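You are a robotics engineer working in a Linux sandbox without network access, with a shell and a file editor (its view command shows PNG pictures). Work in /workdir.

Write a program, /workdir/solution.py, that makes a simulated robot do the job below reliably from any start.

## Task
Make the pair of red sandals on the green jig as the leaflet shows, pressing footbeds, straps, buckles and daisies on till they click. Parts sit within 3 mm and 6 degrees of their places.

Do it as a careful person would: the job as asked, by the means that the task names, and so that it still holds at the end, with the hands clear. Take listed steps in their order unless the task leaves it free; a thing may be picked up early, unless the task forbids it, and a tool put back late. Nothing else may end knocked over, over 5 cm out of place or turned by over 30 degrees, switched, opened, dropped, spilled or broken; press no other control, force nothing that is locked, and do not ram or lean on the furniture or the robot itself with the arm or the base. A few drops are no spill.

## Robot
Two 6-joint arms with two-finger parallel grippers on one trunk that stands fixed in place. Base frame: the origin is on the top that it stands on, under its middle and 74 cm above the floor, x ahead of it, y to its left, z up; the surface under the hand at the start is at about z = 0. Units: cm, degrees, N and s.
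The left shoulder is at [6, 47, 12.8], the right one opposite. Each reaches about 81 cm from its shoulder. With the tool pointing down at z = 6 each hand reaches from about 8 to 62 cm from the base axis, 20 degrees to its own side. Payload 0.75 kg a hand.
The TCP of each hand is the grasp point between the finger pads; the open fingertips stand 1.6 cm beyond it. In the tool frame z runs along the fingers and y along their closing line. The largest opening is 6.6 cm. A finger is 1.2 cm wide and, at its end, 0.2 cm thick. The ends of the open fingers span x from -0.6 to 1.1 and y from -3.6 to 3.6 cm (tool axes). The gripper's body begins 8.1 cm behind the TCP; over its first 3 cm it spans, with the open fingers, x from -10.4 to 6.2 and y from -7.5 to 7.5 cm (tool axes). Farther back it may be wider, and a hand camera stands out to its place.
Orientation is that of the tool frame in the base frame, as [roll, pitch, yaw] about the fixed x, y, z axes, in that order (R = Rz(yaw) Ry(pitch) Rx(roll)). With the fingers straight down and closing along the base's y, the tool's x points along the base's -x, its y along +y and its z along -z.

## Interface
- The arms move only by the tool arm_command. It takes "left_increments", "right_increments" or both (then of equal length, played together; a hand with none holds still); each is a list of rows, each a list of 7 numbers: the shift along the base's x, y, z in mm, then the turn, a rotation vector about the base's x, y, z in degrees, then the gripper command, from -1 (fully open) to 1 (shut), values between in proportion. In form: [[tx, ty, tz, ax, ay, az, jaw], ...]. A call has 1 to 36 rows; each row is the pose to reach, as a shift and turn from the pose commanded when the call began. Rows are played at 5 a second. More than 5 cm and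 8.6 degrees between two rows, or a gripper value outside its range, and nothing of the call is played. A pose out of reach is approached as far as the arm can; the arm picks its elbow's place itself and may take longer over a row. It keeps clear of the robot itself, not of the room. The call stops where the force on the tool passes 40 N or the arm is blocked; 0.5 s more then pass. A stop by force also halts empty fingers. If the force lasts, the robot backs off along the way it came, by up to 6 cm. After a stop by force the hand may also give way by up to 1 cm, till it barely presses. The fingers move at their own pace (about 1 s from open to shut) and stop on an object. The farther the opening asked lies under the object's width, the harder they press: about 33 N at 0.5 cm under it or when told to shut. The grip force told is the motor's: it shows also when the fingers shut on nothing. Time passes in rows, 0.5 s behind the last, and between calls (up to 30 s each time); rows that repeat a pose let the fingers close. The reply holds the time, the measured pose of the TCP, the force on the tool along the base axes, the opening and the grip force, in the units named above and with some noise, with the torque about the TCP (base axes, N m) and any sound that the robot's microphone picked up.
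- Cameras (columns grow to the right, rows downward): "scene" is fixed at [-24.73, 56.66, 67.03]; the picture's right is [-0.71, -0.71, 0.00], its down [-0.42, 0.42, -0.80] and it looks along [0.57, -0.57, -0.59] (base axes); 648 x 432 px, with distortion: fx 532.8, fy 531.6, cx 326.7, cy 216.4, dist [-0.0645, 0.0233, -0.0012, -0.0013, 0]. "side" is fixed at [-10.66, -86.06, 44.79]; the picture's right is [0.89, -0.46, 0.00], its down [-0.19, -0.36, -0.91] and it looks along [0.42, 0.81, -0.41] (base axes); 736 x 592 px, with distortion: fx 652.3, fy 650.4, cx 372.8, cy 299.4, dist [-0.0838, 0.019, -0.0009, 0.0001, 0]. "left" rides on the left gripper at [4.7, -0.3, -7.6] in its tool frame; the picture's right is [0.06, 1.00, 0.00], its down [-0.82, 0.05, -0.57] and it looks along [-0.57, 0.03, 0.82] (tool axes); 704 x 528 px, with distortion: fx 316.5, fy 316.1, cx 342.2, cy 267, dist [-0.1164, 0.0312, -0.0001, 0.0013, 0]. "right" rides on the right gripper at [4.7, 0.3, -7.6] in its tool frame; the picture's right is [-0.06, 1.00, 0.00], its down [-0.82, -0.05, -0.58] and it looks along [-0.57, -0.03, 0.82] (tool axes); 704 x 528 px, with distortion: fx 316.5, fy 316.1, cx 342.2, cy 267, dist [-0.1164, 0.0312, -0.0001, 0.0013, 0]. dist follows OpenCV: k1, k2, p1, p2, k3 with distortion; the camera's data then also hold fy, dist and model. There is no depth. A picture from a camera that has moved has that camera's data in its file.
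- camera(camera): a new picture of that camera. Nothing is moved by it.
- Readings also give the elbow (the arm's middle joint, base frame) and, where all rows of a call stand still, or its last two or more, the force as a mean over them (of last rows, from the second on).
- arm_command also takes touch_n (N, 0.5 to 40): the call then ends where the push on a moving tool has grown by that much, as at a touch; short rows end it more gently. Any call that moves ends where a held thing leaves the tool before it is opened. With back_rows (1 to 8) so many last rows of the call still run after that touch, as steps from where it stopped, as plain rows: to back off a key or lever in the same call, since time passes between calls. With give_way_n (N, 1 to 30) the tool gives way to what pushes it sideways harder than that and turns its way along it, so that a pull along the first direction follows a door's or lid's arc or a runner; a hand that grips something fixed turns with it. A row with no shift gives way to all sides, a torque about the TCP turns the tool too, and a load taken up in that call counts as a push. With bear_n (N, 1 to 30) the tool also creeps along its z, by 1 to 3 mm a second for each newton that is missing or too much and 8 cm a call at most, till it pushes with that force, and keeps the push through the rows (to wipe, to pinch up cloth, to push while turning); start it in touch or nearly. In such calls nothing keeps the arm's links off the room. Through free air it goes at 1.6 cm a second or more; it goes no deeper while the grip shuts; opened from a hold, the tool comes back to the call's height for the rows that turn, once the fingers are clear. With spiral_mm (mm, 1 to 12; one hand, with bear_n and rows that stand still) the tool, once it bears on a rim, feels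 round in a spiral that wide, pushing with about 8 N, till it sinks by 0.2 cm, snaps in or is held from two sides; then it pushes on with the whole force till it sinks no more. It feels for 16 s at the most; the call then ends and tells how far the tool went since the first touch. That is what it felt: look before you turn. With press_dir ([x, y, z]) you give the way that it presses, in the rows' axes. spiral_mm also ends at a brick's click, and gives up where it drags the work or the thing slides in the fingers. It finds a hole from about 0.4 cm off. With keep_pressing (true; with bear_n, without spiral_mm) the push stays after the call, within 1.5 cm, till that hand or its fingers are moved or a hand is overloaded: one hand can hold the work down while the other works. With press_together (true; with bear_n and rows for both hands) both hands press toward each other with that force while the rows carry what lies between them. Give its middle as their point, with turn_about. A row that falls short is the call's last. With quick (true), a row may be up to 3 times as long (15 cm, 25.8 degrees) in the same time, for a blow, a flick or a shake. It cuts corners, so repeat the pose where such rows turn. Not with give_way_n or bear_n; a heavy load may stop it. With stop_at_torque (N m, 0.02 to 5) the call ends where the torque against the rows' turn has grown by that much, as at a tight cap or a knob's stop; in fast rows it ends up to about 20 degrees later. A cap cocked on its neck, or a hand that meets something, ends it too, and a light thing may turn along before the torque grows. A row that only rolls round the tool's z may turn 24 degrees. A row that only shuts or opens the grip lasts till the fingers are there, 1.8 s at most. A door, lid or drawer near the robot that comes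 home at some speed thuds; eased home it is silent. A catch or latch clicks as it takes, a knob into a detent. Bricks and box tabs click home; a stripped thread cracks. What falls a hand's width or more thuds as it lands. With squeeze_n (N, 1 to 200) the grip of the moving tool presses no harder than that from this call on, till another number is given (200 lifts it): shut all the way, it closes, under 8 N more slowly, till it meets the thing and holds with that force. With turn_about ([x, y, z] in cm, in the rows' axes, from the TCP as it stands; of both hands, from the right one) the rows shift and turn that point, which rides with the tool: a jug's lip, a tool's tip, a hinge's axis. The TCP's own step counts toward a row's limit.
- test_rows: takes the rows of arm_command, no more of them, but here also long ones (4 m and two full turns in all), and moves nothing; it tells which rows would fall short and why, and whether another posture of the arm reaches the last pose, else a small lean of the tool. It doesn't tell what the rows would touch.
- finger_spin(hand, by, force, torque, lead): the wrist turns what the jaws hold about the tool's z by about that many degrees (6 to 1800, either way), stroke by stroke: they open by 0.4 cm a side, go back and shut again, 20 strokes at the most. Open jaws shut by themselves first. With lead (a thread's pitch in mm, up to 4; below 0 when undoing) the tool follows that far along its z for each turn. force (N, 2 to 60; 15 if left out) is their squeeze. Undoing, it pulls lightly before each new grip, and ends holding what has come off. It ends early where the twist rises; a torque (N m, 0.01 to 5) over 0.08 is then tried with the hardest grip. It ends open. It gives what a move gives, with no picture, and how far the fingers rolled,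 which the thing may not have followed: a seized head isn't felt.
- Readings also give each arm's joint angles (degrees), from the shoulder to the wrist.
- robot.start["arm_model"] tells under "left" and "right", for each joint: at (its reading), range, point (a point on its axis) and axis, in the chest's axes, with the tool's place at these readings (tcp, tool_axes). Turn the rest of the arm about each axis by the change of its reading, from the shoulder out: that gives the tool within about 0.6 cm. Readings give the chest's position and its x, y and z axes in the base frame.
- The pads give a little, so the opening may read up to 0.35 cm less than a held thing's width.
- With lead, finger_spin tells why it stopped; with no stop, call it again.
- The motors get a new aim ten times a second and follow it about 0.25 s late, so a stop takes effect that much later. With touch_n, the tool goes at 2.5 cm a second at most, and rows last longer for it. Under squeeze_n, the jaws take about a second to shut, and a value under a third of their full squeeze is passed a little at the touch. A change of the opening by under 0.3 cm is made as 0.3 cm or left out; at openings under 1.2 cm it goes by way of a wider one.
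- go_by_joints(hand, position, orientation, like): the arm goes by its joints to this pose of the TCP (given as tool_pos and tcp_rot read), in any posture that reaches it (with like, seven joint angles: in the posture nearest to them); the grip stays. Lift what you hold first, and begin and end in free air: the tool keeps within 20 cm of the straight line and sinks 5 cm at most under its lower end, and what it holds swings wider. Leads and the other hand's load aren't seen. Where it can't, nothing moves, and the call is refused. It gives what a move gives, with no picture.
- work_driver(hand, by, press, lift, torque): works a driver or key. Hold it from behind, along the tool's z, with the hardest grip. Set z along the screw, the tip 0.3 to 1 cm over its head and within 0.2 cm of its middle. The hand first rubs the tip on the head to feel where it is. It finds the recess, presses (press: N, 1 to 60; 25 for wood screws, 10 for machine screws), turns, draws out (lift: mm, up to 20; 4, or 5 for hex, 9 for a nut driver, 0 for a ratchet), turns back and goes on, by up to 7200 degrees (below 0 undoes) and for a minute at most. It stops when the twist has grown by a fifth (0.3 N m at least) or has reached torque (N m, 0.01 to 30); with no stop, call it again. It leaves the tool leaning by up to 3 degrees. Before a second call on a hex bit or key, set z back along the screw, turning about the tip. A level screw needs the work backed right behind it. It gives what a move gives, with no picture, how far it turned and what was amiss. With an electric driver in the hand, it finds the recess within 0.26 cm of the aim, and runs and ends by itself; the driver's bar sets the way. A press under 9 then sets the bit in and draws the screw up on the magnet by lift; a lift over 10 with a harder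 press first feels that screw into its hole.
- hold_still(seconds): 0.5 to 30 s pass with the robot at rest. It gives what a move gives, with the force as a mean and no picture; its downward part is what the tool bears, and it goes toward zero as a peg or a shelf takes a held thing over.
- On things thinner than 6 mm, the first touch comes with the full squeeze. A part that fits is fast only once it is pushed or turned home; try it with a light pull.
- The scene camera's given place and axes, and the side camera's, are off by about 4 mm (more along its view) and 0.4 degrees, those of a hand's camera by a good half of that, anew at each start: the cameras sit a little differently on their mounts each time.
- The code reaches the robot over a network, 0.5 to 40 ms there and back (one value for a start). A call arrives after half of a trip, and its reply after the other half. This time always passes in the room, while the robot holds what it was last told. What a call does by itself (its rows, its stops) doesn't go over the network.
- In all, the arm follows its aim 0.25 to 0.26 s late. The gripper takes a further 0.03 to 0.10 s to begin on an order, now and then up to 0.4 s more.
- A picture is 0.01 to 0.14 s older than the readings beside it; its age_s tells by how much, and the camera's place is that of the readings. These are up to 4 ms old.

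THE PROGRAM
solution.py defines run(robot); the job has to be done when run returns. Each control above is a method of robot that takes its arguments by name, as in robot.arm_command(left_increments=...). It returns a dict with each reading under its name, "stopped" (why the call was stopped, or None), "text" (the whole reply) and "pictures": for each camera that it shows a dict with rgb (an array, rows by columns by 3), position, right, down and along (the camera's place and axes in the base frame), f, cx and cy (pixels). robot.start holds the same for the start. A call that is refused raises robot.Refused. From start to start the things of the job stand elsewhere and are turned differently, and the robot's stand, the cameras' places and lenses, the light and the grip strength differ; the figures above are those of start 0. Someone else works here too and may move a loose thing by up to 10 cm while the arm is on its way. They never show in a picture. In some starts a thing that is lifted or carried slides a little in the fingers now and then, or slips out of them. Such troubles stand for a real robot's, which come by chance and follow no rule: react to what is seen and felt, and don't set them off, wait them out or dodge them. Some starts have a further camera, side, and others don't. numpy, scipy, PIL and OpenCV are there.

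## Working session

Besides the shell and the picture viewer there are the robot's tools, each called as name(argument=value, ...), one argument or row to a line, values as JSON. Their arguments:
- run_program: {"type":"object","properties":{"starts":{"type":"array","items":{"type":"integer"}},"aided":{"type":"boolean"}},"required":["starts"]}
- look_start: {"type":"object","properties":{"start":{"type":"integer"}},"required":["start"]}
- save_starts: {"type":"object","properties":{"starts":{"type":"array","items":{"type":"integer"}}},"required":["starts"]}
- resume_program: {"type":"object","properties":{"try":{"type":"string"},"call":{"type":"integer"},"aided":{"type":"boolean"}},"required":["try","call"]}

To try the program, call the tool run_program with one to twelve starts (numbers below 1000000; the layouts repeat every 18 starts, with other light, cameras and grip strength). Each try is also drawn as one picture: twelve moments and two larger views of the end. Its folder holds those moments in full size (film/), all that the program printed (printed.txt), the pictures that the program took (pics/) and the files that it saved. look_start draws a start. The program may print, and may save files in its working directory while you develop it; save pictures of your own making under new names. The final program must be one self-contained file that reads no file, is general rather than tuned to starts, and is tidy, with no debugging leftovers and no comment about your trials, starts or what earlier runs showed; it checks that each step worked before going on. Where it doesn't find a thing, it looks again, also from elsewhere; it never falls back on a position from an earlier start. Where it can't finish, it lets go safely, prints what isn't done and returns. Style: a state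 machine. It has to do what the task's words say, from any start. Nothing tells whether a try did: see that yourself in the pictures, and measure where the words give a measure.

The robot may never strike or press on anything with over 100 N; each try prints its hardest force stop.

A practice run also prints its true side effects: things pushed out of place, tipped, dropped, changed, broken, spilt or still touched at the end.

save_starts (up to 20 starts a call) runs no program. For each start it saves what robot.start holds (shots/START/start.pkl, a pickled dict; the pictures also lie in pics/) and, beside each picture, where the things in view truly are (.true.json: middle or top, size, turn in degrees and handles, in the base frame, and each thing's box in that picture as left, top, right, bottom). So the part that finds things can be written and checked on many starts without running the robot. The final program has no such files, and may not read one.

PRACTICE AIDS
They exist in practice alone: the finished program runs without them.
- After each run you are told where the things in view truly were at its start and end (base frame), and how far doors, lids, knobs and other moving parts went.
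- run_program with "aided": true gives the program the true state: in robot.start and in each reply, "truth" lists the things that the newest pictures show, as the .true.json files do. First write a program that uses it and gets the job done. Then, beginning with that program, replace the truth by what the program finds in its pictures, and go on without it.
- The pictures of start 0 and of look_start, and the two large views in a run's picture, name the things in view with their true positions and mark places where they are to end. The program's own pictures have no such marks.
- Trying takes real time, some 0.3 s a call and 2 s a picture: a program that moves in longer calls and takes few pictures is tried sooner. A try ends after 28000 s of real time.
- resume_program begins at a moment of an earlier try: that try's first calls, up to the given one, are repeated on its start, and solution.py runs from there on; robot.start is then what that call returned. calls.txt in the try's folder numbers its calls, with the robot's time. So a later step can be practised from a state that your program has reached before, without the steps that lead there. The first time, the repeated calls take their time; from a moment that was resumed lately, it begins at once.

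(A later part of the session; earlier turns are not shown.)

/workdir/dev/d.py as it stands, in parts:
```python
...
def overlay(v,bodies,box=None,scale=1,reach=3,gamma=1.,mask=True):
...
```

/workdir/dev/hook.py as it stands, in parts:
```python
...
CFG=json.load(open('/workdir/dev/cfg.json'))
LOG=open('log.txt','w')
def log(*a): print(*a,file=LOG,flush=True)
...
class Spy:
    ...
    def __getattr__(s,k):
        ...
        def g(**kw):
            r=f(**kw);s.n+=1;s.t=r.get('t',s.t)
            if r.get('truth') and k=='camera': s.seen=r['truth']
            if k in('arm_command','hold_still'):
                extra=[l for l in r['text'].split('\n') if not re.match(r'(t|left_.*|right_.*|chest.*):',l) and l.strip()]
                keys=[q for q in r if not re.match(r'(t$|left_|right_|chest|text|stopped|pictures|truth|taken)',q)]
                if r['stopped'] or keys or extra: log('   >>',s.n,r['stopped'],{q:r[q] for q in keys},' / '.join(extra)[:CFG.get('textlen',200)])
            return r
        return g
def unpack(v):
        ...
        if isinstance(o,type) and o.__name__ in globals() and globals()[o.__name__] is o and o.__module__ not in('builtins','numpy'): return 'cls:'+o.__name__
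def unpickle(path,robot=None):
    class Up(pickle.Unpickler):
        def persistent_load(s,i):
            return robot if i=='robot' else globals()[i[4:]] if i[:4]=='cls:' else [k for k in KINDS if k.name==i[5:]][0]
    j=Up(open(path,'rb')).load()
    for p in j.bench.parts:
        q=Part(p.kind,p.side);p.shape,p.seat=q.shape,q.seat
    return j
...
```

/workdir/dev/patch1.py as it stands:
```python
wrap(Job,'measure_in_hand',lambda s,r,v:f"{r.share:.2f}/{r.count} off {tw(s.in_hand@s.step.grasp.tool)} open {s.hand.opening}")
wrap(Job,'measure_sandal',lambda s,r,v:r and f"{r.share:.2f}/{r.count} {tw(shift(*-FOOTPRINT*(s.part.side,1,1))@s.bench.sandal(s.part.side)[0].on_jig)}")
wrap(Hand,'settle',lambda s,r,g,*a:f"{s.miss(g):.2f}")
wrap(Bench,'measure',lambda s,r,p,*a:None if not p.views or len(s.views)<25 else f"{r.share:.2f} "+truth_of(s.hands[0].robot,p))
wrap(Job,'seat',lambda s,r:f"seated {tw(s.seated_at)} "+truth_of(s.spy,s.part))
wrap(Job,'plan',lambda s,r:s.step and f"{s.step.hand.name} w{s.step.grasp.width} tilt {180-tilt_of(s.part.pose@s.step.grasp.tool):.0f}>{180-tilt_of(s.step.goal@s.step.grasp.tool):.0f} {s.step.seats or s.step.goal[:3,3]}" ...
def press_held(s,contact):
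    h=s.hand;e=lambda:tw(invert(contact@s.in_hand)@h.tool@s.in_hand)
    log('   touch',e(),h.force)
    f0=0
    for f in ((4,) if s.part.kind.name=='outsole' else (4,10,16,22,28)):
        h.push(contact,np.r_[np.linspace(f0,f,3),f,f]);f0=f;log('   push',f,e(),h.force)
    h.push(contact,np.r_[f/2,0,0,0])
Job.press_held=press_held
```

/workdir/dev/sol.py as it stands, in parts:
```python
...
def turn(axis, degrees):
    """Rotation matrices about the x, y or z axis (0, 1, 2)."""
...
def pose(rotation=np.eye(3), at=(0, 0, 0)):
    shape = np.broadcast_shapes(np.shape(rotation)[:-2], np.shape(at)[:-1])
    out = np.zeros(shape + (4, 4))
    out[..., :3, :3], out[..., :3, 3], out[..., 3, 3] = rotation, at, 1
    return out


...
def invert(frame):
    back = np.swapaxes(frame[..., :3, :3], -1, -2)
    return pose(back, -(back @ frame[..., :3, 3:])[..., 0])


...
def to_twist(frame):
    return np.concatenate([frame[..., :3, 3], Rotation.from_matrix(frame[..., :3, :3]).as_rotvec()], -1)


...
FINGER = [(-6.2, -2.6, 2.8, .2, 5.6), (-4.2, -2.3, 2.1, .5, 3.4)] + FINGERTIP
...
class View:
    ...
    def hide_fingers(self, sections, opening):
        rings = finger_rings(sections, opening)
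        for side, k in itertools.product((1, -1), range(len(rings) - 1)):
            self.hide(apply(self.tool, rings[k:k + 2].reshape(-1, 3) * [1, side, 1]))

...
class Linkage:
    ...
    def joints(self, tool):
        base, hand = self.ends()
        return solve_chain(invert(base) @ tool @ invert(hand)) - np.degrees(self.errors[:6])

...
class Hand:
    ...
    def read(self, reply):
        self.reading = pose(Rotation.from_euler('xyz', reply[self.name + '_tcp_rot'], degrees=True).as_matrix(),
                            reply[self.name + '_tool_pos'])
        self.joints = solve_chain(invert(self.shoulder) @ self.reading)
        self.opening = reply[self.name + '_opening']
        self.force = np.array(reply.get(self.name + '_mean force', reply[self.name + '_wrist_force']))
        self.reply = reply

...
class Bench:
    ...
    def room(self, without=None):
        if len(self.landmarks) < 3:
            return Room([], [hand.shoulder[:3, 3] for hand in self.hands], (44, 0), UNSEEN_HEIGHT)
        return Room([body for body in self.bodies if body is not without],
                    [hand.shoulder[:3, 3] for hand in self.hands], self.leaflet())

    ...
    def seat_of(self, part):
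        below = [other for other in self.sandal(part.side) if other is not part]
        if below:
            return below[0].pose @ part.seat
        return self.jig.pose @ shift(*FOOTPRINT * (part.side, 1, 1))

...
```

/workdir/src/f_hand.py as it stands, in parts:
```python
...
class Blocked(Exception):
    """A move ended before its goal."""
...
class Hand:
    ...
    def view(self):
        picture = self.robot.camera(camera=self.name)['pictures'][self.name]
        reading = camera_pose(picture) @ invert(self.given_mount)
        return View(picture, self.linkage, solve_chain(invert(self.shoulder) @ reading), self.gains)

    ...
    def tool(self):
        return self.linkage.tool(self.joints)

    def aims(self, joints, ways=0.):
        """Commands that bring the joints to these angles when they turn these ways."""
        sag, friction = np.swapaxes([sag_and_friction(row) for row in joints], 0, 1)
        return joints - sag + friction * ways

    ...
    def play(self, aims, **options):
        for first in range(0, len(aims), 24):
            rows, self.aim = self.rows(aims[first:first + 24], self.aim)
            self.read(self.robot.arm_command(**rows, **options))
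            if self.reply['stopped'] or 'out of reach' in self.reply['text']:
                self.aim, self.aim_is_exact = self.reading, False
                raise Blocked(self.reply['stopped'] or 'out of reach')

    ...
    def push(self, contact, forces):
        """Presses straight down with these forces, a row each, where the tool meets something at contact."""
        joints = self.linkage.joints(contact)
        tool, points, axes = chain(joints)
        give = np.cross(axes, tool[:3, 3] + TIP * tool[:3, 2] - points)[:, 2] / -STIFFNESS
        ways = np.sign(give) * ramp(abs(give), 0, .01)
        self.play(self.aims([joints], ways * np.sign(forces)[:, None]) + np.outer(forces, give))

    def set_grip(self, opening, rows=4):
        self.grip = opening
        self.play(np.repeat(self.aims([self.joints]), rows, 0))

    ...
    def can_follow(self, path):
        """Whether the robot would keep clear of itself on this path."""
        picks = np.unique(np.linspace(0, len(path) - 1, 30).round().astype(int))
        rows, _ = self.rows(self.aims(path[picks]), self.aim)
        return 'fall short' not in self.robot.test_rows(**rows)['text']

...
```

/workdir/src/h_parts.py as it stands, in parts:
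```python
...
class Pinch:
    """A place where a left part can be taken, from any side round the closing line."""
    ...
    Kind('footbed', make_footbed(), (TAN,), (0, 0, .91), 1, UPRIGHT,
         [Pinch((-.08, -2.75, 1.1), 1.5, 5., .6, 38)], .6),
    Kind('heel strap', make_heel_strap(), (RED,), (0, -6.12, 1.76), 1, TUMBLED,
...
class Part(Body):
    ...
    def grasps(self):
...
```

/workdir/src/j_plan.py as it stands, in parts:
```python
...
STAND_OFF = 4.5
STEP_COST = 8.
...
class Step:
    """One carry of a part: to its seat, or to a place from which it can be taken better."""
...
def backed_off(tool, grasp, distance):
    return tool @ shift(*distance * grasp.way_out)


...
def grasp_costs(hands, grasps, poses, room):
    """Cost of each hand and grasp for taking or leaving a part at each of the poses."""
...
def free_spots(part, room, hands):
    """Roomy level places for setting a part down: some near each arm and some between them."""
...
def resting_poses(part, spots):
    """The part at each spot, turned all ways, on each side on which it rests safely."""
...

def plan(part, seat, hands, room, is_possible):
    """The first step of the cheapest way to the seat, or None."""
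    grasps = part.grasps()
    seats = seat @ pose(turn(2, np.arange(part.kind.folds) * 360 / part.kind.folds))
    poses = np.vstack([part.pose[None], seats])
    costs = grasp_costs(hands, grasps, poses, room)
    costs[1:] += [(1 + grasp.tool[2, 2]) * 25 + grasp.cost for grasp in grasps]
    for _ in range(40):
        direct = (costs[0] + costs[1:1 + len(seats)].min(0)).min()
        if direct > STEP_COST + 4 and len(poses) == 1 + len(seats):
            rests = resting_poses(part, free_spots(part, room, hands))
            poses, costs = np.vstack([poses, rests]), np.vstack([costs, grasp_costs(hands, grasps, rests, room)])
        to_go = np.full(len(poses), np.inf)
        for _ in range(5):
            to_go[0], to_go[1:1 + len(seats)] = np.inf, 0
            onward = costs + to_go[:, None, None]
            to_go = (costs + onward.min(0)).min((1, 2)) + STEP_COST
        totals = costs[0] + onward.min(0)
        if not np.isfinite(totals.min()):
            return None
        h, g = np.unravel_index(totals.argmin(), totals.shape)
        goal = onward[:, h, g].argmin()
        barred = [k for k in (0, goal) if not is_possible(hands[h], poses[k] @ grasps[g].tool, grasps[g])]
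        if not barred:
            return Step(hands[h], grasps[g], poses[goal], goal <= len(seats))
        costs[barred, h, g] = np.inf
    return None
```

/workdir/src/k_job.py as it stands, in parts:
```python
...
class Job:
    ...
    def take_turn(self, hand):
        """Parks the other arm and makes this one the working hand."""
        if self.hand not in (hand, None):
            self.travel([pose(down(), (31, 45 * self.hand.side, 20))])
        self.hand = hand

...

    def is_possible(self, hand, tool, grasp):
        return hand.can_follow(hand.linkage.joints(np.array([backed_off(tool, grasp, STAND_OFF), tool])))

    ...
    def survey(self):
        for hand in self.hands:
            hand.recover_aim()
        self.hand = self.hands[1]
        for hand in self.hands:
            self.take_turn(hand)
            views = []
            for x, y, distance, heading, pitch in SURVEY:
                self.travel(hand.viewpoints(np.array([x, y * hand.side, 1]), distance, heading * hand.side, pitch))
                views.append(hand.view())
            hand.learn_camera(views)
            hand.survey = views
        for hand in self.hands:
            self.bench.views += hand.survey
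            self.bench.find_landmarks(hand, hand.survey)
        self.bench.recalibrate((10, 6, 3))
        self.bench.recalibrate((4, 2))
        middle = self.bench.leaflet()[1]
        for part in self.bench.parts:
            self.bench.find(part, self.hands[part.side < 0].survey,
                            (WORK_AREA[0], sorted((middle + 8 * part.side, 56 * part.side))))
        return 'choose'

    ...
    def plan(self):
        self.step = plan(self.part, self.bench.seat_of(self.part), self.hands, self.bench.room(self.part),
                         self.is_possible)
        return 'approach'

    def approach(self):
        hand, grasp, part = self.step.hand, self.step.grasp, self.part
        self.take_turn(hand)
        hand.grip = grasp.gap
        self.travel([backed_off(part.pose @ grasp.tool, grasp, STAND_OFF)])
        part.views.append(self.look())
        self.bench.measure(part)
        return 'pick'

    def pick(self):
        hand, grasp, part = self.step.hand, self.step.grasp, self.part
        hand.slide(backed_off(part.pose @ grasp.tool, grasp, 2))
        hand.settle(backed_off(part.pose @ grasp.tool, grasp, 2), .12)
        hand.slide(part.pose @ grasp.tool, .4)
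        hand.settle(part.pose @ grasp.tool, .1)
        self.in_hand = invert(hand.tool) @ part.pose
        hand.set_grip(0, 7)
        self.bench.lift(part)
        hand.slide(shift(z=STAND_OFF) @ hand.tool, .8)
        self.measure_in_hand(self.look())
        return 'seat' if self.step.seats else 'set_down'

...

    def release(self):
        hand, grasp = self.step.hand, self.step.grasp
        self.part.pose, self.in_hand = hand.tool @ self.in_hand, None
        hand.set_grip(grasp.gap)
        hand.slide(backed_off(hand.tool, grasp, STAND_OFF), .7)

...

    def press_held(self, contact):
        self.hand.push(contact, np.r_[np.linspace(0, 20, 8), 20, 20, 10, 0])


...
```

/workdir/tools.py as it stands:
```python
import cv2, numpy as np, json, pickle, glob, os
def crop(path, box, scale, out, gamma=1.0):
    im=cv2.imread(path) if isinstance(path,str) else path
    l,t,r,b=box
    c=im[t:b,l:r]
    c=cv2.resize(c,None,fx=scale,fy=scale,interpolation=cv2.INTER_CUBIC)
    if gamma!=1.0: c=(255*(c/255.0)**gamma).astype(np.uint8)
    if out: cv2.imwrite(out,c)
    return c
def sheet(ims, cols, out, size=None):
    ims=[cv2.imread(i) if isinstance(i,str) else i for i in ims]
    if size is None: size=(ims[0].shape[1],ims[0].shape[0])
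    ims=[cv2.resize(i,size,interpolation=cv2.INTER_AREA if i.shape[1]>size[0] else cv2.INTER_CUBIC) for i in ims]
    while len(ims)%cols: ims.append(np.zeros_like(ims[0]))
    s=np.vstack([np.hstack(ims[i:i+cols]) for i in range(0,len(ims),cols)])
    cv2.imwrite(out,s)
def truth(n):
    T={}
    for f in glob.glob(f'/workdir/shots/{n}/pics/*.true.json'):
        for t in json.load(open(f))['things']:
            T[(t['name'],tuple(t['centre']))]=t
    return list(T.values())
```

```bash
cd /workdir && cat runs/012_start139/log.txt; grep -v RSS tmp/ps.txt | sed -n '20,23p;60,63p'; ls runs/012_start139
```

```text
[0 t0 cpu1] survey 
   >> 4 None {"right joints allow a turn about the tool's z of": [170.0, -180.0]} right joints allow a turn about the tool's z of: [170.0, -180.0]
   >> 6 None {"left joints allow a turn about the tool's z of": [180.0, -160.0]} left joints allow a turn about the tool's z of: [180.0, -160.0]
   >> 9 None {"left joints allow a turn about the tool's z of": [240.0, -100.0]} left joints allow a turn about the tool's z of: [240.0, -100.0]
   >> 12 None {"left joints allow a turn about the tool's z of": [140.0, -200.0]} left joints allow a turn about the tool's z of: [140.0, -200.0]
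   >> 15 None {"left joints allow a turn about the tool's z of": [90.0, -260.0]} left joints allow a turn about the tool's z of: [90.0, -260.0]
   >> 18 None {"left joints allow a turn about the tool's z of": [140.0, -210.0]} left joints allow a turn about the tool's z of: [140.0, -210.0]
   >> 21 None {"left joints allow a turn about the tool's z of": [190.0, -150.0]} left joints allow a turn about the tool's z of: [190.0, -150.0]
   >> 24 None {"left joints allow a turn about the tool's z of": [140.0, -200.0]} left joints allow a turn about the tool's z of: [140.0, -200.0]
   >> 27 None {"left joints allow a turn about the tool's z of": [190.0, -160.0]} left joints allow a turn about the tool's z of: [190.0, -160.0]
   >> 30 None {"left joints allow a turn about the tool's z of": [210.0, -130.0]} left joints allow a turn about the tool's z of: [210.0, -130.0]
   >> 33 None {"left joints allow a turn about the tool's z of": [130.0, -210.0]} left joints allow a turn about the tool's z of: [130.0, -210.0]
   >> 36 None {"left joints allow a turn about the tool's z of": [190.0, -150.0]} left joints allow a turn about the tool's z of: [190.0, -150.0]
   >> 39 None {"left joints allow a turn about the tool's z of": [240.0, -110.0]} left joints allow a turn about the tool's z of: [240.0, -110.0]
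   >> 42 None {"left joints allow a turn about the tool's z of": [180.0, -170.0]} left joints allow a turn about the tool's z of: [180.0, -170.0]
   >> 44 None {"right joints allow a turn about the tool's z of": [160.0, -180.0]} right joints allow a turn about the tool's z of: [160.0, -180.0]
   >> 47 None {"right joints allow a turn about the tool's z of": [100.0, -240.0]} right joints allow a turn about the tool's z of: [100.0, -240.0]
   >> 50 None {"right joints allow a turn about the tool's z of": [200.0, -140.0]} right joints allow a turn about the tool's z of: [200.0, -140.0]
   >> 53 None {"right joints allow a turn about the tool's z of": [260.0, -90.0]} right joints allow a turn about the tool's z of: [260.0, -90.0]
   >> 56 None {"right joints allow a turn about the tool's z of": [210.0, -140.0]} right joints allow a turn about the tool's z of: [210.0, -140.0]
   >> 59 None {"right joints allow a turn about the tool's z of": [150.0, -190.0]} right joints allow a turn about the tool's z of: [150.0, -190.0]
   >> 62 None {"right joints allow a turn about the tool's z of": [200.0, -140.0]} right joints allow a turn about the tool's z of: [200.0, -140.0]
   >> 65 None {"right joints allow a turn about the tool's z of": [160.0, -190.0]} right joints allow a turn about the tool's z of: [160.0, -190.0]
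   >> 68 None {"right joints allow a turn about the tool's z of": [130.0, -210.0]} right joints allow a turn about the tool's z of: [130.0, -210.0]
   >> 71 None {"right joints allow a turn about the tool's z of": [210.0, -130.0]} right joints allow a turn about the tool's z of: [210.0, -130.0]
   >> 74 None {"right joints allow a turn about the tool's z of": [150.0, -190.0]} right joints allow a turn about the tool's z of: [150.0, -190.0]
   >> 77 None {"right joints allow a turn about the tool's z of": [110.0, -240.0]} right joints allow a turn about the tool's z of: [110.0, -240.0]
[78 t86 cpu57] plan left outsole
   plan left w5.3 tilt 0>0 True
[80 t86 cpu57] approach left outsole
   >> 82 None {"right joints allow a turn about the tool's z of": [160.0, -180.0]} right joints allow a turn about the tool's z of: [160.0, -180.0]
   >> 84 None {"left joints allow a turn about the tool's z of": [60.0, -280.0]} left joints allow a turn about the tool's z of: [60.0, -280.0]
   >> 85 None {"left joints allow a turn about the tool's z of": [30.0, -310.0]} left joints allow a turn about the tool's z of: [30.0, -310.0]
   measure 0.91 true [35.2, 24.0, 2.3] y-90.0 t0 me [35.64 24.06  2.3 ] y-90 t0
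[86 t126 cpu57] pick left outsole
   >> 87 None {"left joints allow a turn about the tool's z of": [30.0, -310.0]} left joints allow a turn about the tool's z of: [30.0, -310.0]
   settle 0.12
   >> 88 None {"left joints allow a turn about the tool's z of": [30.0, -310.0]} left joints allow a turn about the tool's z of: [30.0, -310.0]
   >> 89 None {"left joints allow a turn about the tool's z of": [30.0, -310.0]} left joints allow a turn about the tool's z of: [30.0, -310.0]
   settle 0.08
   >> 90 None {"left joints allow a turn about the tool's z of": [30.0, -310.0]} left joints allow a turn about the tool's z of: [30.0, -310.0]
   >> 91 None {"left joints allow a turn about the tool's z of": [30.0, -310.0]} left joints allow a turn about the tool's z of: [30.0, -310.0]
   measure_in_hand 0.92/149 off [-0.32  0.03  0.35  0.14 -0.65  0.33] open 4.99
[92 t136 cpu58] seat left outsole
   >> 94 None {"left joints allow a turn about the tool's z of": [50.0, -290.0]} left joints allow a turn about the tool's z of: [50.0, -290.0]
   measure_in_hand 0.92/148 off [-0.3   0.04  0.35  0.31 -0.55  0.39] open 4.99
   >> 96 None {"left joints allow a turn about the tool's z of": [50.0, -290.0]} left joints allow a turn about the tool's z of: [50.0, -290.0]
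   >> 97 None {"left joints allow a turn about the tool's z of": [50.0, -290.0]} left joints allow a turn about the tool's z of: [50.0, -290.0]
   >> 98 None {"left joints allow a turn about the tool's z of": [50.0, -290.0]} left joints allow a turn about the tool's z of: [50.0, -290.0]
   >> 99 None {"left joints allow a turn about the tool's z of": [50.0, -290.0]} left joints allow a turn about the tool's z of: [50.0, -290.0]
   >> 100 None {"left joints allow a turn about the tool's z of": [50.0, -290.0]} left joints allow a turn about the tool's z of: [50.0, -290.0]
   >> 101 None {"left joints allow a turn about the tool's z of": [50.0, -290.0]} left joints allow a turn about the tool's z of: [50.0, -290.0]
   >> 102 None {"left joints allow a turn about the tool's z of": [50.0, -290.0]} left joints allow a turn about the tool's z of: [50.0, -290.0]
   settle 0.09
   measure_in_hand 0.95/148 off [-0.3   0.03  0.34  0.05 -0.6   0.38] open 4.99
   >> 104 None {"left joints allow a turn about the tool's z of": [50.0, -290.0]} left joints allow a turn about the tool's z of: [50.0, -290.0]
   >> 105 None {"left joints allow a turn about the tool's z of": [50.0, -290.0]} left joints allow a turn about the tool's z of: [50.0, -290.0]
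   settle 0.05
   >> 106 None {"left joints allow a turn about the tool's z of": [50.0, -290.0]} left joints allow a turn about the tool's z of: [50.0, -290.0]
   touch [-0.03 -0.11 -0.04 -0.08  0.11 -0.27] [ 1.3 -1.9 -1. ]
   >> 107 None {"left joints allow a turn about the tool's z of": [50.0, -290.0]} left joints allow a turn about the tool's z of: [50.0, -290.0]
   push 4 [-0.05 -0.14 -0.24 -0.08  0.21 -0.48] [-0.07 -0.7   7.44]
   >> 108 None {"left joints allow a turn about the tool's z of": [50.0, -290.0]} left joints allow a turn about the tool's z of: [50.0, -290.0]
   >> 109 None {"left joints allow a turn about the tool's z of": [50.0, -290.0]} left joints allow a turn about the tool's z of: [50.0, -290.0]
   >> 110 None {"left joints allow a turn about the tool's z of": [50.0, -290.0]} left joints allow a turn about the tool's z of: [50.0, -290.0]
   seat seated [-0.17  0.15  0.1  -0.2  -0.62 -1.04] true [30.9, 10.6, 2.6] y-91.0 t0 me [31.23 10.65  2.55] y-91 t1
[111 t159 cpu58] plan right outsole
   plan right w5.3 tilt 0>0 True
[115 t159 cpu58] approach right outsole
   >> 117 None {"left joints allow a turn about the tool's z of": [150.0, -200.0]} left joints allow a turn about the tool's z of: [150.0, -200.0]
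   >> 118 None {"left joints allow a turn about the tool's z of": [170.0, -170.0]} left joints allow a turn about the tool's z of: [170.0, -170.0]
   >> 120 None {"right joints allow a turn about the tool's z of": [120.0, -220.0]} right joints allow a turn about the tool's z of: [120.0, -220.0]
   measure 0.93 true [35.2, -16.2, 2.3] y-91.0 t0 me [ 35.39 -16.45   2.29] y-91 t0
[121 t171 cpu59] pick right outsole
   >> 122 None {"right joints allow a turn about the tool's z of": [120.0, -220.0]} right joints allow a turn about the tool's z of: [120.0, -220.0]
   settle 0.09
   >> 123 None {"right joints allow a turn about the tool's z of": [120.0, -220.0]} right joints allow a turn about the tool's z of: [120.0, -220.0]
   settle 0.07
   >> 124 None {"right joints allow a turn about the tool's z of": [120.0, -220.0]} right joints allow a turn about the tool's z of: [120.0, -220.0]
   >> 125 None {"right joints allow a turn about the tool's z of": [120.0, -220.0]} right joints allow a turn about the tool's z of: [120.0, -220.0]
   measure_in_hand 0.69/173 off [-0.05 -0.07  0.34 -1.42  0.62  0.32] open 4.99
[126 t179 cpu59] seat right outsole
   >> 128 None {"right joints allow a turn about the tool's z of": [100.0, -240.0]} right joints allow a turn about the tool's z of: [100.0, -240.0]
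   measure_in_hand 0.75/175 off [ 0.02 -0.13  0.21 -2.41 -1.66  0.74] open 4.99
   >> 130 None {"right joints allow a turn about the tool's z of": [100.0, -240.0]} right joints allow a turn about the tool's z of: [100.0, -240.0]
   >> 131 None {"right joints allow a turn about the tool's z of": [100.0, -240.0]} right joints allow a turn about the tool's z of: [100.0, -240.0]
   >> 132 None {"right joints allow a turn about the tool's z of": [100.0, -240.0]} right joints allow a turn about the tool's z of: [100.0, -240.0]
   >> 133 None {"right joints allow a turn about the tool's z of": [100.0, -240.0]} right joints allow a turn about the tool's z of: [100.0, -240.0]
   >> 134 None {"right joints allow a turn about the tool's z of": [100.0, -240.0]} right joints allow a turn about the tool's z of: [100.0, -240.0]
   >> 135 None {"right joints allow a turn about the tool's z of": [100.0, -240.0]} right joints allow a turn about the tool's z of: [100.0, -240.0]
   >> 136 None {"right joints allow a turn about the tool's z of": [100.0, -240.0]} right joints allow a turn about the tool's z of: [100.0, -240.0]
   settle 0.10
   measure_in_hand 0.74/178 off [ 0.02 -0.16  0.23 -3.91 -1.25  0.63] open 4.99
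   >> 138 None {"right joints allow a turn about the tool's z of": [100.0, -240.0]} right joints allow a turn about the tool's z of: [100.0, -240.0]
   >> 139 None {"right joints allow a turn about the tool's z of": [100.0, -240.0]} right joints allow a turn about the tool's z of: [100.0, -240.0]
   >> 140 None {"right joints allow a turn about the tool's z of": [100.0, -240.0]} right joints allow a turn about the tool's z of: [100.0, -240.0]
   >> 141 None {"right joints allow a turn about the tool's z of": [100.0, -240.0]} right joints allow a turn about the tool's z of: [100.0, -240.0]
   >> 142 None {"right joints allow a turn about the tool's z of": [100.0, -240.0]} right joints allow a turn about the tool's z of: [100.0, -240.0]
   >> 143 None {"right joints allow a turn about the tool's z of": [100.0, -240.0]} right joints allow a turn about the tool's z of: [100.0, -240.0]
   >> 144 None {"right joints allow a turn about the tool's z of": [100.0, -240.0]} right joints allow a turn about the tool's z of: [100.0, -240.0]
   settle 0.10
   >> 145 None {"right joints allow a turn about the tool's z of": [100.0, -240.0]} right joints allow a turn about the tool's z of: [100.0, -240.0]
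   touch [-0.03 -0.07  0.09 -0.03 -0.05 -0.18] [5.2 9.  3.9]
   >> 146 None {"right joints allow a turn about the tool's z of": [100.0, -240.0]} right joints allow a turn about the tool's z of: [100.0, -240.0]
   push 4 [-0.03 -0.09  0.04 -0.03  0.05 -0.18] [ 2.32  5.6  14.15]
   >> 147 None {"right joints allow a turn about the tool's z of": [100.0, -240.0]} right joints allow a turn about the tool's z of: [100.0, -240.0]
   >> 148 None {"right joints allow a turn about the tool's z of": [100.0, -240.0]} right joints allow a turn about the tool's z of: [100.0, -240.0]
   >> 149 None {"right joints allow a turn about the tool's z of": [100.0, -240.0]} right joints allow a turn about the tool's z of: [100.0, -240.0]
   seat seated [ 0.01 -0.03  0.07  0.31  0.08 -0.28] true [30.7, -0.4, 2.6] y-90.0 t0 me [30.99 -0.52  2.52] y-91 t0
[150 t208 cpu59] plan left footbed
   plan left w5.0 tilt 15>15 True
[164 t208 cpu60] approach left footbed
   >> 166 None {"right joints allow a turn about the tool's z of": [160.0, -180.0]} right joints allow a turn about the tool's z of: [160.0, -180.0]
   >> 168 None {"left joints allow a turn about the tool's z of": [190.0, -150.0]} left joints allow a turn about the tool's z of: [190.0, -150.0]
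   measure 0.79 true [35.2, 33.7, 2.4] y-90.0 t0 me [35.66 33.73  2.39] y-90 t0
[169 t215 cpu60] pick left footbed
   >> 170 None {"left joints allow a turn about the tool's z of": [190.0, -150.0]} left joints allow a turn about the tool's z of: [190.0, -150.0]
   settle 0.03
   >> 171 None {"left joints allow a turn about the tool's z of": [190.0, -150.0]} left joints allow a turn about the tool's z of: [190.0, -150.0]
   settle 0.09
   >> 172 None {"left joints allow a turn about the tool's z of": [190.0, -150.0]} left joints allow a turn about the tool's z of: [190.0, -150.0]
   >> 173 None {"left joints allow a turn about the tool's z of": [190.0, -150.0]} left joints allow a turn about the tool's z of: [190.0, -150.0]
   measure_in_hand 0.18/213 off [ 0.17 -0.01  0.46  0.69 -3.73 -1.1 ] open 4.19
[174 t223 cpu60] seat left footbed
   >> 176 None {"left joints allow a turn about the tool's z of": [220.0, -130.0]} left joints allow a turn about the tool's z of: [220.0, -130.0]
   measure_sandal 0.00/0 [-0.17  0.15  0.1  -0.2  -0.62 -1.04]
   measure_in_hand 0.30/206 off [ 0.14 -0.02  0.16 -0.02 -1.78 -0.5 ] open 4.19
   >> 178 None {"left joints allow a turn about the tool's z of": [220.0, -130.0]} left joints allow a turn about the tool's z of: [220.0, -130.0]
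   >> 179 None {"left joints allow a turn about the tool's z of": [220.0, -130.0]} left joints allow a turn about the tool's z of: [220.0, -130.0]
   >> 180 None {"left joints allow a turn about the tool's z of": [220.0, -130.0]} left joints allow a turn about the tool's z of: [220.0, -130.0]
   >> 181 None {"left joints allow a turn about the tool's z of": [220.0, -130.0]} left joints allow a turn about the tool's z of: [220.0, -130.0]
   settle 0.05
   measure_sandal 0.00/0 [-0.17  0.15  0.1  -0.2  -0.62 -1.04]
   measure_in_hand 0.74/237 off [-0.11  0.04 -0.1   1.02  3.41 -0.57] open 4.99
   >> 183 None {"left joints allow a turn about the tool's z of": [220.0, -120.0]} left joints allow a turn about the tool's z of: [220.0, -120.0]
   >> 184 None {"left joints allow a turn about the tool's z of": [220.0, -120.0]} left joints allow a turn about the tool's z of: [220.0, -120.0]
   >> 185 None {"left joints allow a turn about the tool's z of": [220.0, -120.0]} left joints allow a turn about the tool's z of: [220.0, -120.0]
   >> 186 None {"left joints allow a turn about the tool's z of": [220.0, -120.0]} left joints allow a turn about the tool's z of: [220.0, -120.0]
   >> 187 None {"left joints allow a turn about the tool's z of": [220.0, -120.0]} left joints allow a turn about the tool's z of: [220.0, -120.0]
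   >> 188 None {"left joints allow a turn about the tool's z of": [220.0, -120.0]} left joints allow a turn about the tool's z of: [220.0, -120.0]
   >> 189 None {"left joints allow a turn about the tool's z of": [220.0, -120.0]} left joints allow a turn about the tool's z of: [220.0, -120.0]
   settle 0.12
   >> 190 None {"left joints allow a turn about the tool's z of": [220.0, -120.0]} left joints allow a turn about the tool's z of: [220.0, -120.0]
   touch [ 0.09 -0.08  0.23 -0.12 -0.21  0.08] [-1.6  1.7  3.2]
   >> 191 None {"left joints allow a turn about the tool's z of": [220.0, -120.0]} left joints allow a turn about the tool's z of: [220.0, -120.0]
   push 4 [ 0.11 -0.02  0.19  0.38  0.06 -0.1 ] [ 0.99 -1.53 16.  ]
   >> 192 None {"left joints allow a turn about the tool's z of": [220.0, -120.0], 'heard': 'snap'} left joints allow a turn about the tool's z of: [220.0, -120.0] / heard: snap
   push 10 [ 0.05 -0.03  0.13  0.97  0.42 -0.2 ] [-0.72 -2.56 22.28]
   >> 193 None {"left joints allow a turn about the tool's z of": [220.0, -120.0]} left joints allow a turn about the tool's z of: [220.0, -120.0]
   push 16 [ 0.05 -0.01  0.14  1.67  0.88 -0.43] [-4.94  0.91 28.87]
   >> 194 None {"left joints allow a turn about the tool's z of": [220.0, -120.0]} left joints allow a turn about the tool's z of: [220.0, -120.0]
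   push 22 [ 0.07  0.01  0.14  2.46  1.33 -0.84] [-4.09 -1.97 35.98]
   >> 195 stopped in row 4 (left hand): the force on the tool passed its limit at 44 N (the readings are from after the stop); the commanded pose is now the measured one {"left joints allow a turn about the tool's z of": [220.0, -120.0], 'stops so far': '1, the hardest at 44 N'} left joints allow a turn about the tool's z of: [220.0, -120.0] / stops so far: 1, the hardest at 44 N / stopped in row 4 (left hand): the force on the tool passed its limit at 44 N (the readings are 
"solution.py", line 1385, in run
    self.state = getattr(self, self.state)()
                 ~~~~~~~~~~~~~~~~~~~~~~~~~^^
  File "solution.py", line 1614, in g
    return f(s)
  File "solution.py", line 1597, in g
    r=f(s,*a,**k);m=show(s,r,*a,**k)
  File "solution.py", line 1531, in seat
    self.press_held(above(0))
    ~~~~~~~~~~~~~~~^^^^^^^^^^
  File "<string>", line 12, in press_held
  File "solution.py", line 880, in push
    self.play(self.aims([joints], ways * np.sign(forces)[:, None]) + np.outer(forces, give))
    ~~~~~~~~~^^^^^^^^^^^^^^^^^^^^^^^^^^^^^^^^^^^^^^^^^^^^^^^^^^^^^^^^^^^^^^^^^^^^^^^^^^^^^^^
  File "solution.py", line 825, in play
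    raise Blocked(self.reply['stopped'] or 'out of reach')
<run_path>.Blocked: stopped in row 4 (left hand): the force on the tool passed its limit at 44 N (the readings are from after the stop); the commanded pose is now the measured one

end 195 250.2 cpu 61 MB 308
calls.txt
ck111.pkl
ck126.pkl
ck150.pkl
ck174.pkl
ck78.pkl
ck92.pkl
ckcrash.pkl
film
film.png
log.txt
pics
printed.txt
solution.py
```

```bash
cd /workdir && python - <<'EOF'
s=open('dev/hook.py').read()
a=s.index("                extra=[l for");b=s.index("            return r\n        return g")
s=s[:a]+'''                if r['stopped'] or r.get('heard'): log('   >>',s.n,(r['stopped'] or '')[:110],r.get('heard',''))
'''+s[b:]
open('dev/hook.py','w').write(s)
EOF
cat >> dev/d.py <<'EOF'
def ck(run,call):
    import sol
    if not hasattr(sol,'unpickle'):
        src=open('/workdir/dev/hook.py').read().replace("LOG=open('log.txt','w')","LOG=None");exec(src,sol.__dict__)
    return sol.unpickle(glob.glob(f'/workdir/runs/{run}*/ck{call}.pkl')[0])
def tw(T): t=to_twist(T);return np.r_[t[:3],np.degrees(t[3:])].round(2)
def show(ims,cols=None,name='a'):
    cols=cols or len(ims);h=max(i.shape[0] for i in ims);w=max(i.shape[1] for i in ims)
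    ims=[np.pad(i,((0,h-i.shape[0]),(0,w-i.shape[1]),(0,0))) for i in ims];ims+=[ims[0]*0]*(-len(ims)%cols)
    cv2.imwrite(f'/workdir/tmp/{name}.png',np.vstack([np.hstack(ims[k:k+cols]) for k in range(0,len(ims),cols)]))
EOF
cd dev && cat > t1.py <<'EOF'
from d import *
ims=[]
for c in (92,126,174):
    j=ck('012',c);v=j.bench.views[-1]
    ims.append(overlay(v,[j.part],(130,100,630,570),.9,3,.8))
show(ims)
EOF
python t1.py; grep -n "^17[0-9]" ../runs/012_start139/calls.txt | cut -c1-250
```

```text
170:170 216.8 s arm_command
171:171 218.9 s arm_command
172:172 220.8 s arm_command
173:173 223.1 s arm_command
174:174 223.2 s camera
175:175 223.4 s test_rows
176:176 225.9 s arm_command
177:177 226.0 s camera
178:178 228.4 s arm_command
179:179 229.6 s arm_command
```

View /workdir/tmp/a.png

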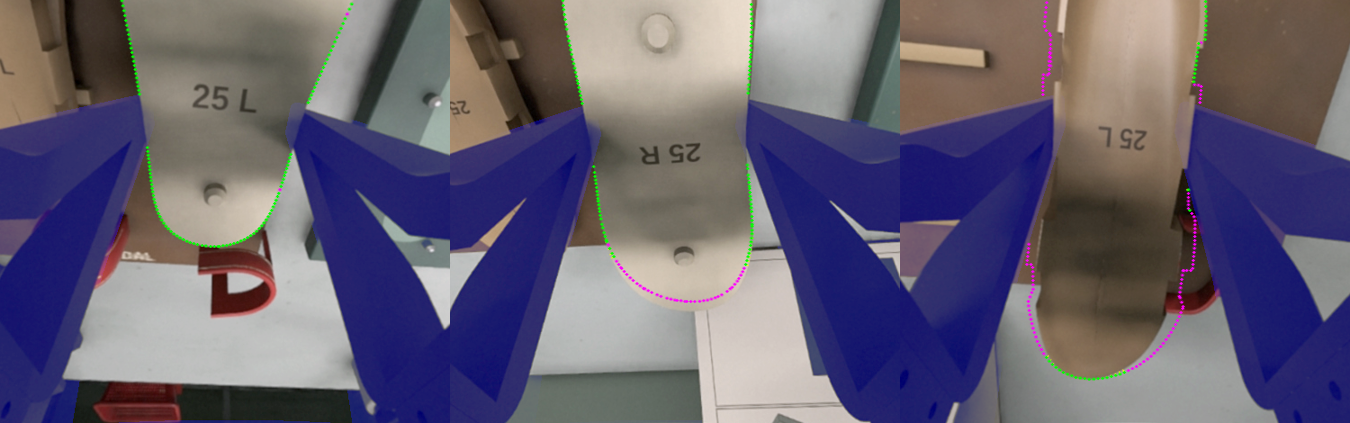

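```bash
cd /workdir/dev && ls ../runs/012_start139/pics | tail -8; cat > t1.py <<'EOF'
from d import *
j=ck('012','crash');ims=[]
for v in j.bench.views[-4:]:
    ims.append(overlay(v,[],(180,20,580,570),.8,3,.8,False))
show(ims)
EOF
python t1.py
```

```text
193_left.json
193_left.png
198_left.json
198_left.png
201_left.json
201_left.png
207_left.json
207_left.png
```

View /workdir/tmp/a.png

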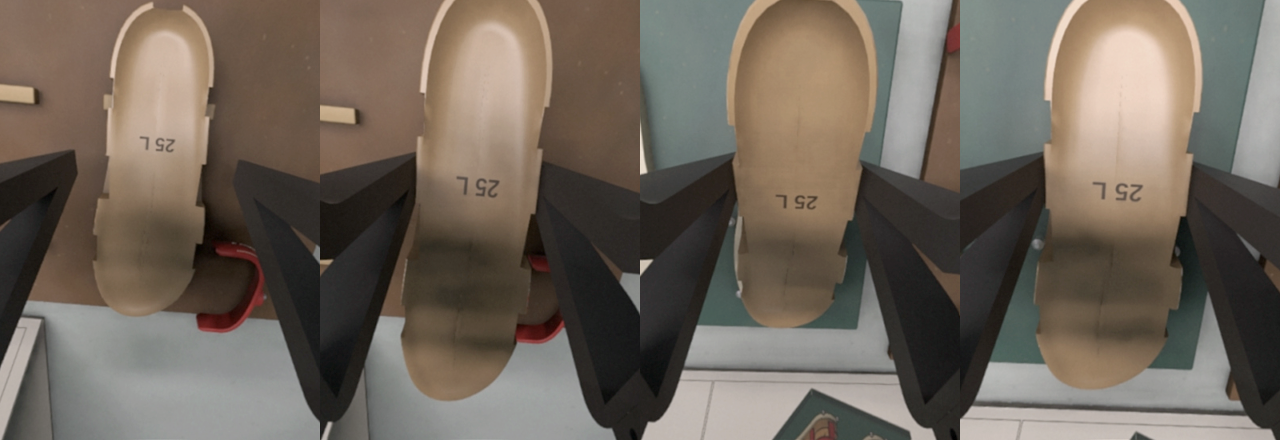

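```bash
cd /workdir && python - <<'EOF'
s=open('src/j_plan.py').read()
a=s.index("def plan(part")
s=s[:a]+'''class Planner:
    """Finds the cheapest way of a part to its seat, by way of other places if need be."""

    def __init__(self, part, seat, hands, room):
        self.part, self.hands, self.room, self.grasps = part, hands, room, part.grasps()
        seats = seat @ pose(turn(2, np.arange(part.kind.folds) * 360 / part.kind.folds))
        self.poses, self.first_rest = np.vstack([part.pose[None], seats]), 1 + len(seats)
        self.costs = grasp_costs(hands, self.grasps, self.poses, room)
        self.costs[1:] += [(1 + grasp.tool[2, 2]) * 25 + grasp.cost for grasp in self.grasps]

    def first_step(self):
        direct = (self.costs[0] + self.costs[1:self.first_rest].min(0)).min()
        if direct > STEP_COST + 4 and len(self.poses) == self.first_rest:
            rests = resting_poses(self.part, free_spots(self.part, self.room, self.hands))
            self.poses = np.vstack([self.poses, rests])
            self.costs = np.vstack([self.costs, grasp_costs(self.hands, self.grasps, rests, self.room)])
        to_go = np.full(len(self.poses), np.inf)
        for _ in range(5):
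            to_go[0], to_go[1:self.first_rest] = np.inf, 0
            onward = self.costs + to_go[:, None, None]
            to_go = (self.costs + onward.min(0)).min((1, 2)) + STEP_COST
        totals = self.costs[0] + onward.min(0)
        if not np.isfinite(totals.min()):
            return None
        h, g = np.unravel_index(totals.argmin(), totals.shape)
        goal = onward[:, h, g].argmin()
        self.chosen = np.array([0, goal]), h, g
        return Step(self.hands[h], self.grasps[g], self.poses[goal], goal < self.first_rest)

    def rule_out(self, ends):
        """Bars the last step's grasp at its start, its goal or both."""
        nodes, h, g = self.chosen
        self.costs[nodes[ends], h, g] = np.inf
'''
open('src/j_plan.py','w').write(s)
s=open('src/k_job.py').read()
a=s.index("        self.step = plan(");b=s.index("    def approach")
s=s[:a]+'''        planner = Planner(self.part, self.bench.seat_of(self.part), self.hands, self.bench.room(self.part))
        for _ in range(60):
            self.step = planner.first_step()
            if self.step is None:
                break
            self.take_turn(self.step.hand)
            barred = [not self.is_possible(at @ self.step.grasp.tool) for at in (self.part.pose, self.step.goal)]
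            if not any(barred):
                return 'approach'
            planner.rule_out(barred)
        raise Blocked('no way to take it')

'''+s[b:]
s=s.replace('''    def is_possible(self, hand, tool, grasp):
        return hand.can_follow(hand.linkage.joints(np.array([backed_off(tool, grasp, STAND_OFF), tool])))''','''    def is_possible(self, tool):
        ends = self.hand.linkage.joints(np.array([backed_off(tool, self.step.grasp, STAND_OFF), tool]))
        return self.hand.can_follow(np.vstack([np.linspace(self.hand.joints, ends[0], 8)[1:], ends[1]]))''')
s=s.replace("        self.take_turn(hand)\n        hand.grip = grasp.gap","        hand.grip = grasp.gap")
s=s.replace("        hand.set_grip(0, 7)\n","        self.close()\n").replace("    def release(self):","    def close(self):\n        self.hand.set_grip(0, 7)\n\n    def release(self):")
open('src/k_job.py','w').write(s)
s=open('src/f_hand.py').read()
s=s.replace('''    def set_grip(self, opening, rows=4):
        self.grip = opening
        self.play(np.repeat(self.aims([self.joints]), rows, 0))''','''    def set_grip(self, opening, rows=4, **options):
        self.grip = opening
        self.play(np.repeat(self.aims([self.joints]), rows, 0), **options)''')
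open('src/f_hand.py','w').write(s)
s=open('src/h_parts.py').read()
s=s.replace("Pinch((-.08, -2.75, 1.1), 1.5, 5., .6, 38)","Pinch((-.1, -.6, .6), 0, 5.35, .35, 38)")
open('src/h_parts.py','w').write(s)
s=open('dev/patch1.py').read()
a=s.index("def press_held")
s=s[:a]+'''def press_held(s,contact):
    h=s.hand;e=lambda:tw(invert(contact@s.in_hand)@h.tool@s.in_hand)
    log('   touch',e(),h.force,h.opening)
    f0=0
    for f in ((2,) if s.part.kind.name=='outsole' else (2,6,10,15,20)):
        h.push(contact,np.r_[np.linspace(f0,f,2),f,f]);f0=f;log('   push',f,e(),h.force,h.opening)
        if h.reply.get('heard'): break
    h.push(contact,np.r_[f/2,0,0,0])
Job.press_held=press_held
def close(s):
    o=[];s.sq=[]
    for n in (3,6,12,200,10):
        s.hand.set_grip(0,8,squeeze_n=n);o.append((n,s.hand.opening,s.hand.reply[s.hand.name+'_gripper_force']))
        if n in(3,200): v=s.hand.view();v.hide_fingers(FINGER,s.hand.opening);s.sq.append(v)
    log('   close',o)
Job.close=close
'''
open('dev/patch1.py','w').write(s)
EOF
echo '{"states":["survey","plan","approach","pick","seat","set_down"],"ck":["plan","seat"],"patch":"/workdir/dev/patch1.py","until":"right instep strap","from":"012","call":150}' > dev/cfg.json; python build.py dev/hook.py; sed -n 149,152p runs/012*/calls.txt
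```

```text
149 207.9 s arm_command
150 207.9 s camera
151 208.2 s test_rows
152 208.2 s test_rows
```

resume_program(
  try="012_start139",
  call=150,
  aided=true,
)

```text
start 139: the program ran to its end; ended at 512 s after 222 calls; force stops 0; side effects: none; picture: runs/013_start139/film.png
truly, at the start (base frame, cm): sandal jig middle [30.4, 5.0, 1.3], turned -90.0 degrees; left child outsole middle [35.2, 24.0, 2.3], turned -90.0 degrees; right child outsole middle [35.2, -16.2, 2.3], turned -91.0 degrees; left child footbed middle [35.2, 33.7, 2.4], turned -90.0 degrees; heel strap middle [20.8, 21.9, 3.1], turned 13.0 degrees; left instep strap middle [21.5, 32.5, 3.4], turned -90.0 degrees; buckle middle [25.0, 44.9, 1.2], turned -152.0 degrees; left toe strap middle [42.0, 40.0, 1.6], turned 178.0 degrees; daisy button middle [17.3, 42.9, 1.3], turned -165.0 degrees; right child footbed middle [35.1, -25.9, 2.4], turned -91.0 degrees; heel strap middle [20.9, -13.6, 3.1], turned 114.0 degrees; right instep strap middle [21.4, -24.5, 3.4], turned -91.0 degrees; buckle middle [40.0, -35.2, 1.2], turned -74.0 degrees; right toe strap middle [16.3, -26.7, 1.4], turned -97.0 degrees; daisy button middle [32.9, -34.4, 1.3], turned 51.0 degrees; left sandal board middle [31.0, 32.5, 0.8], turned -90.0 degrees
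truly, at the end (base frame, cm): sandal jig middle [30.4, 5.0, 1.3], turned -90.0 degrees; left child outsole middle [30.8, 10.7, 2.6], turned -92.0 degrees; right child outsole middle [30.6, -0.5, 2.6], turned -90.0 degrees; left child footbed middle [30.8, 10.7, 3.8], turned -92.0 degrees; heel strap middle [17.7, 5.0, 2.5], turned -6.0 degrees; left instep strap middle [30.3, 10.8, 6.3], turned -92.0 degrees; buckle middle [25.0, 44.9, 1.2], turned -152.0 degrees; left toe strap middle [42.0, 40.0, 1.6], turned 178.0 degrees; daisy button middle [17.3, 42.9, 1.3], turned -165.0 degrees; right child footbed middle [30.6, -0.5, 3.8], turned -89.0 degrees; heel strap middle [24.5, -0.6, 6.0], turned -90.0 degrees; right instep strap middle [21.4, -24.5, 3.4], turned -91.0 degrees; buckle middle [40.0, -35.2, 1.2], turned -74.0 degrees; right toe strap middle [16.3, -26.7, 1.4], turned -97.0 degrees; daisy button middle [32.9, -34.4, 1.3], turned 51.0 degrees; left sandal board middle [31.0, 32.5, 0.8], turned -90.0 degrees
```

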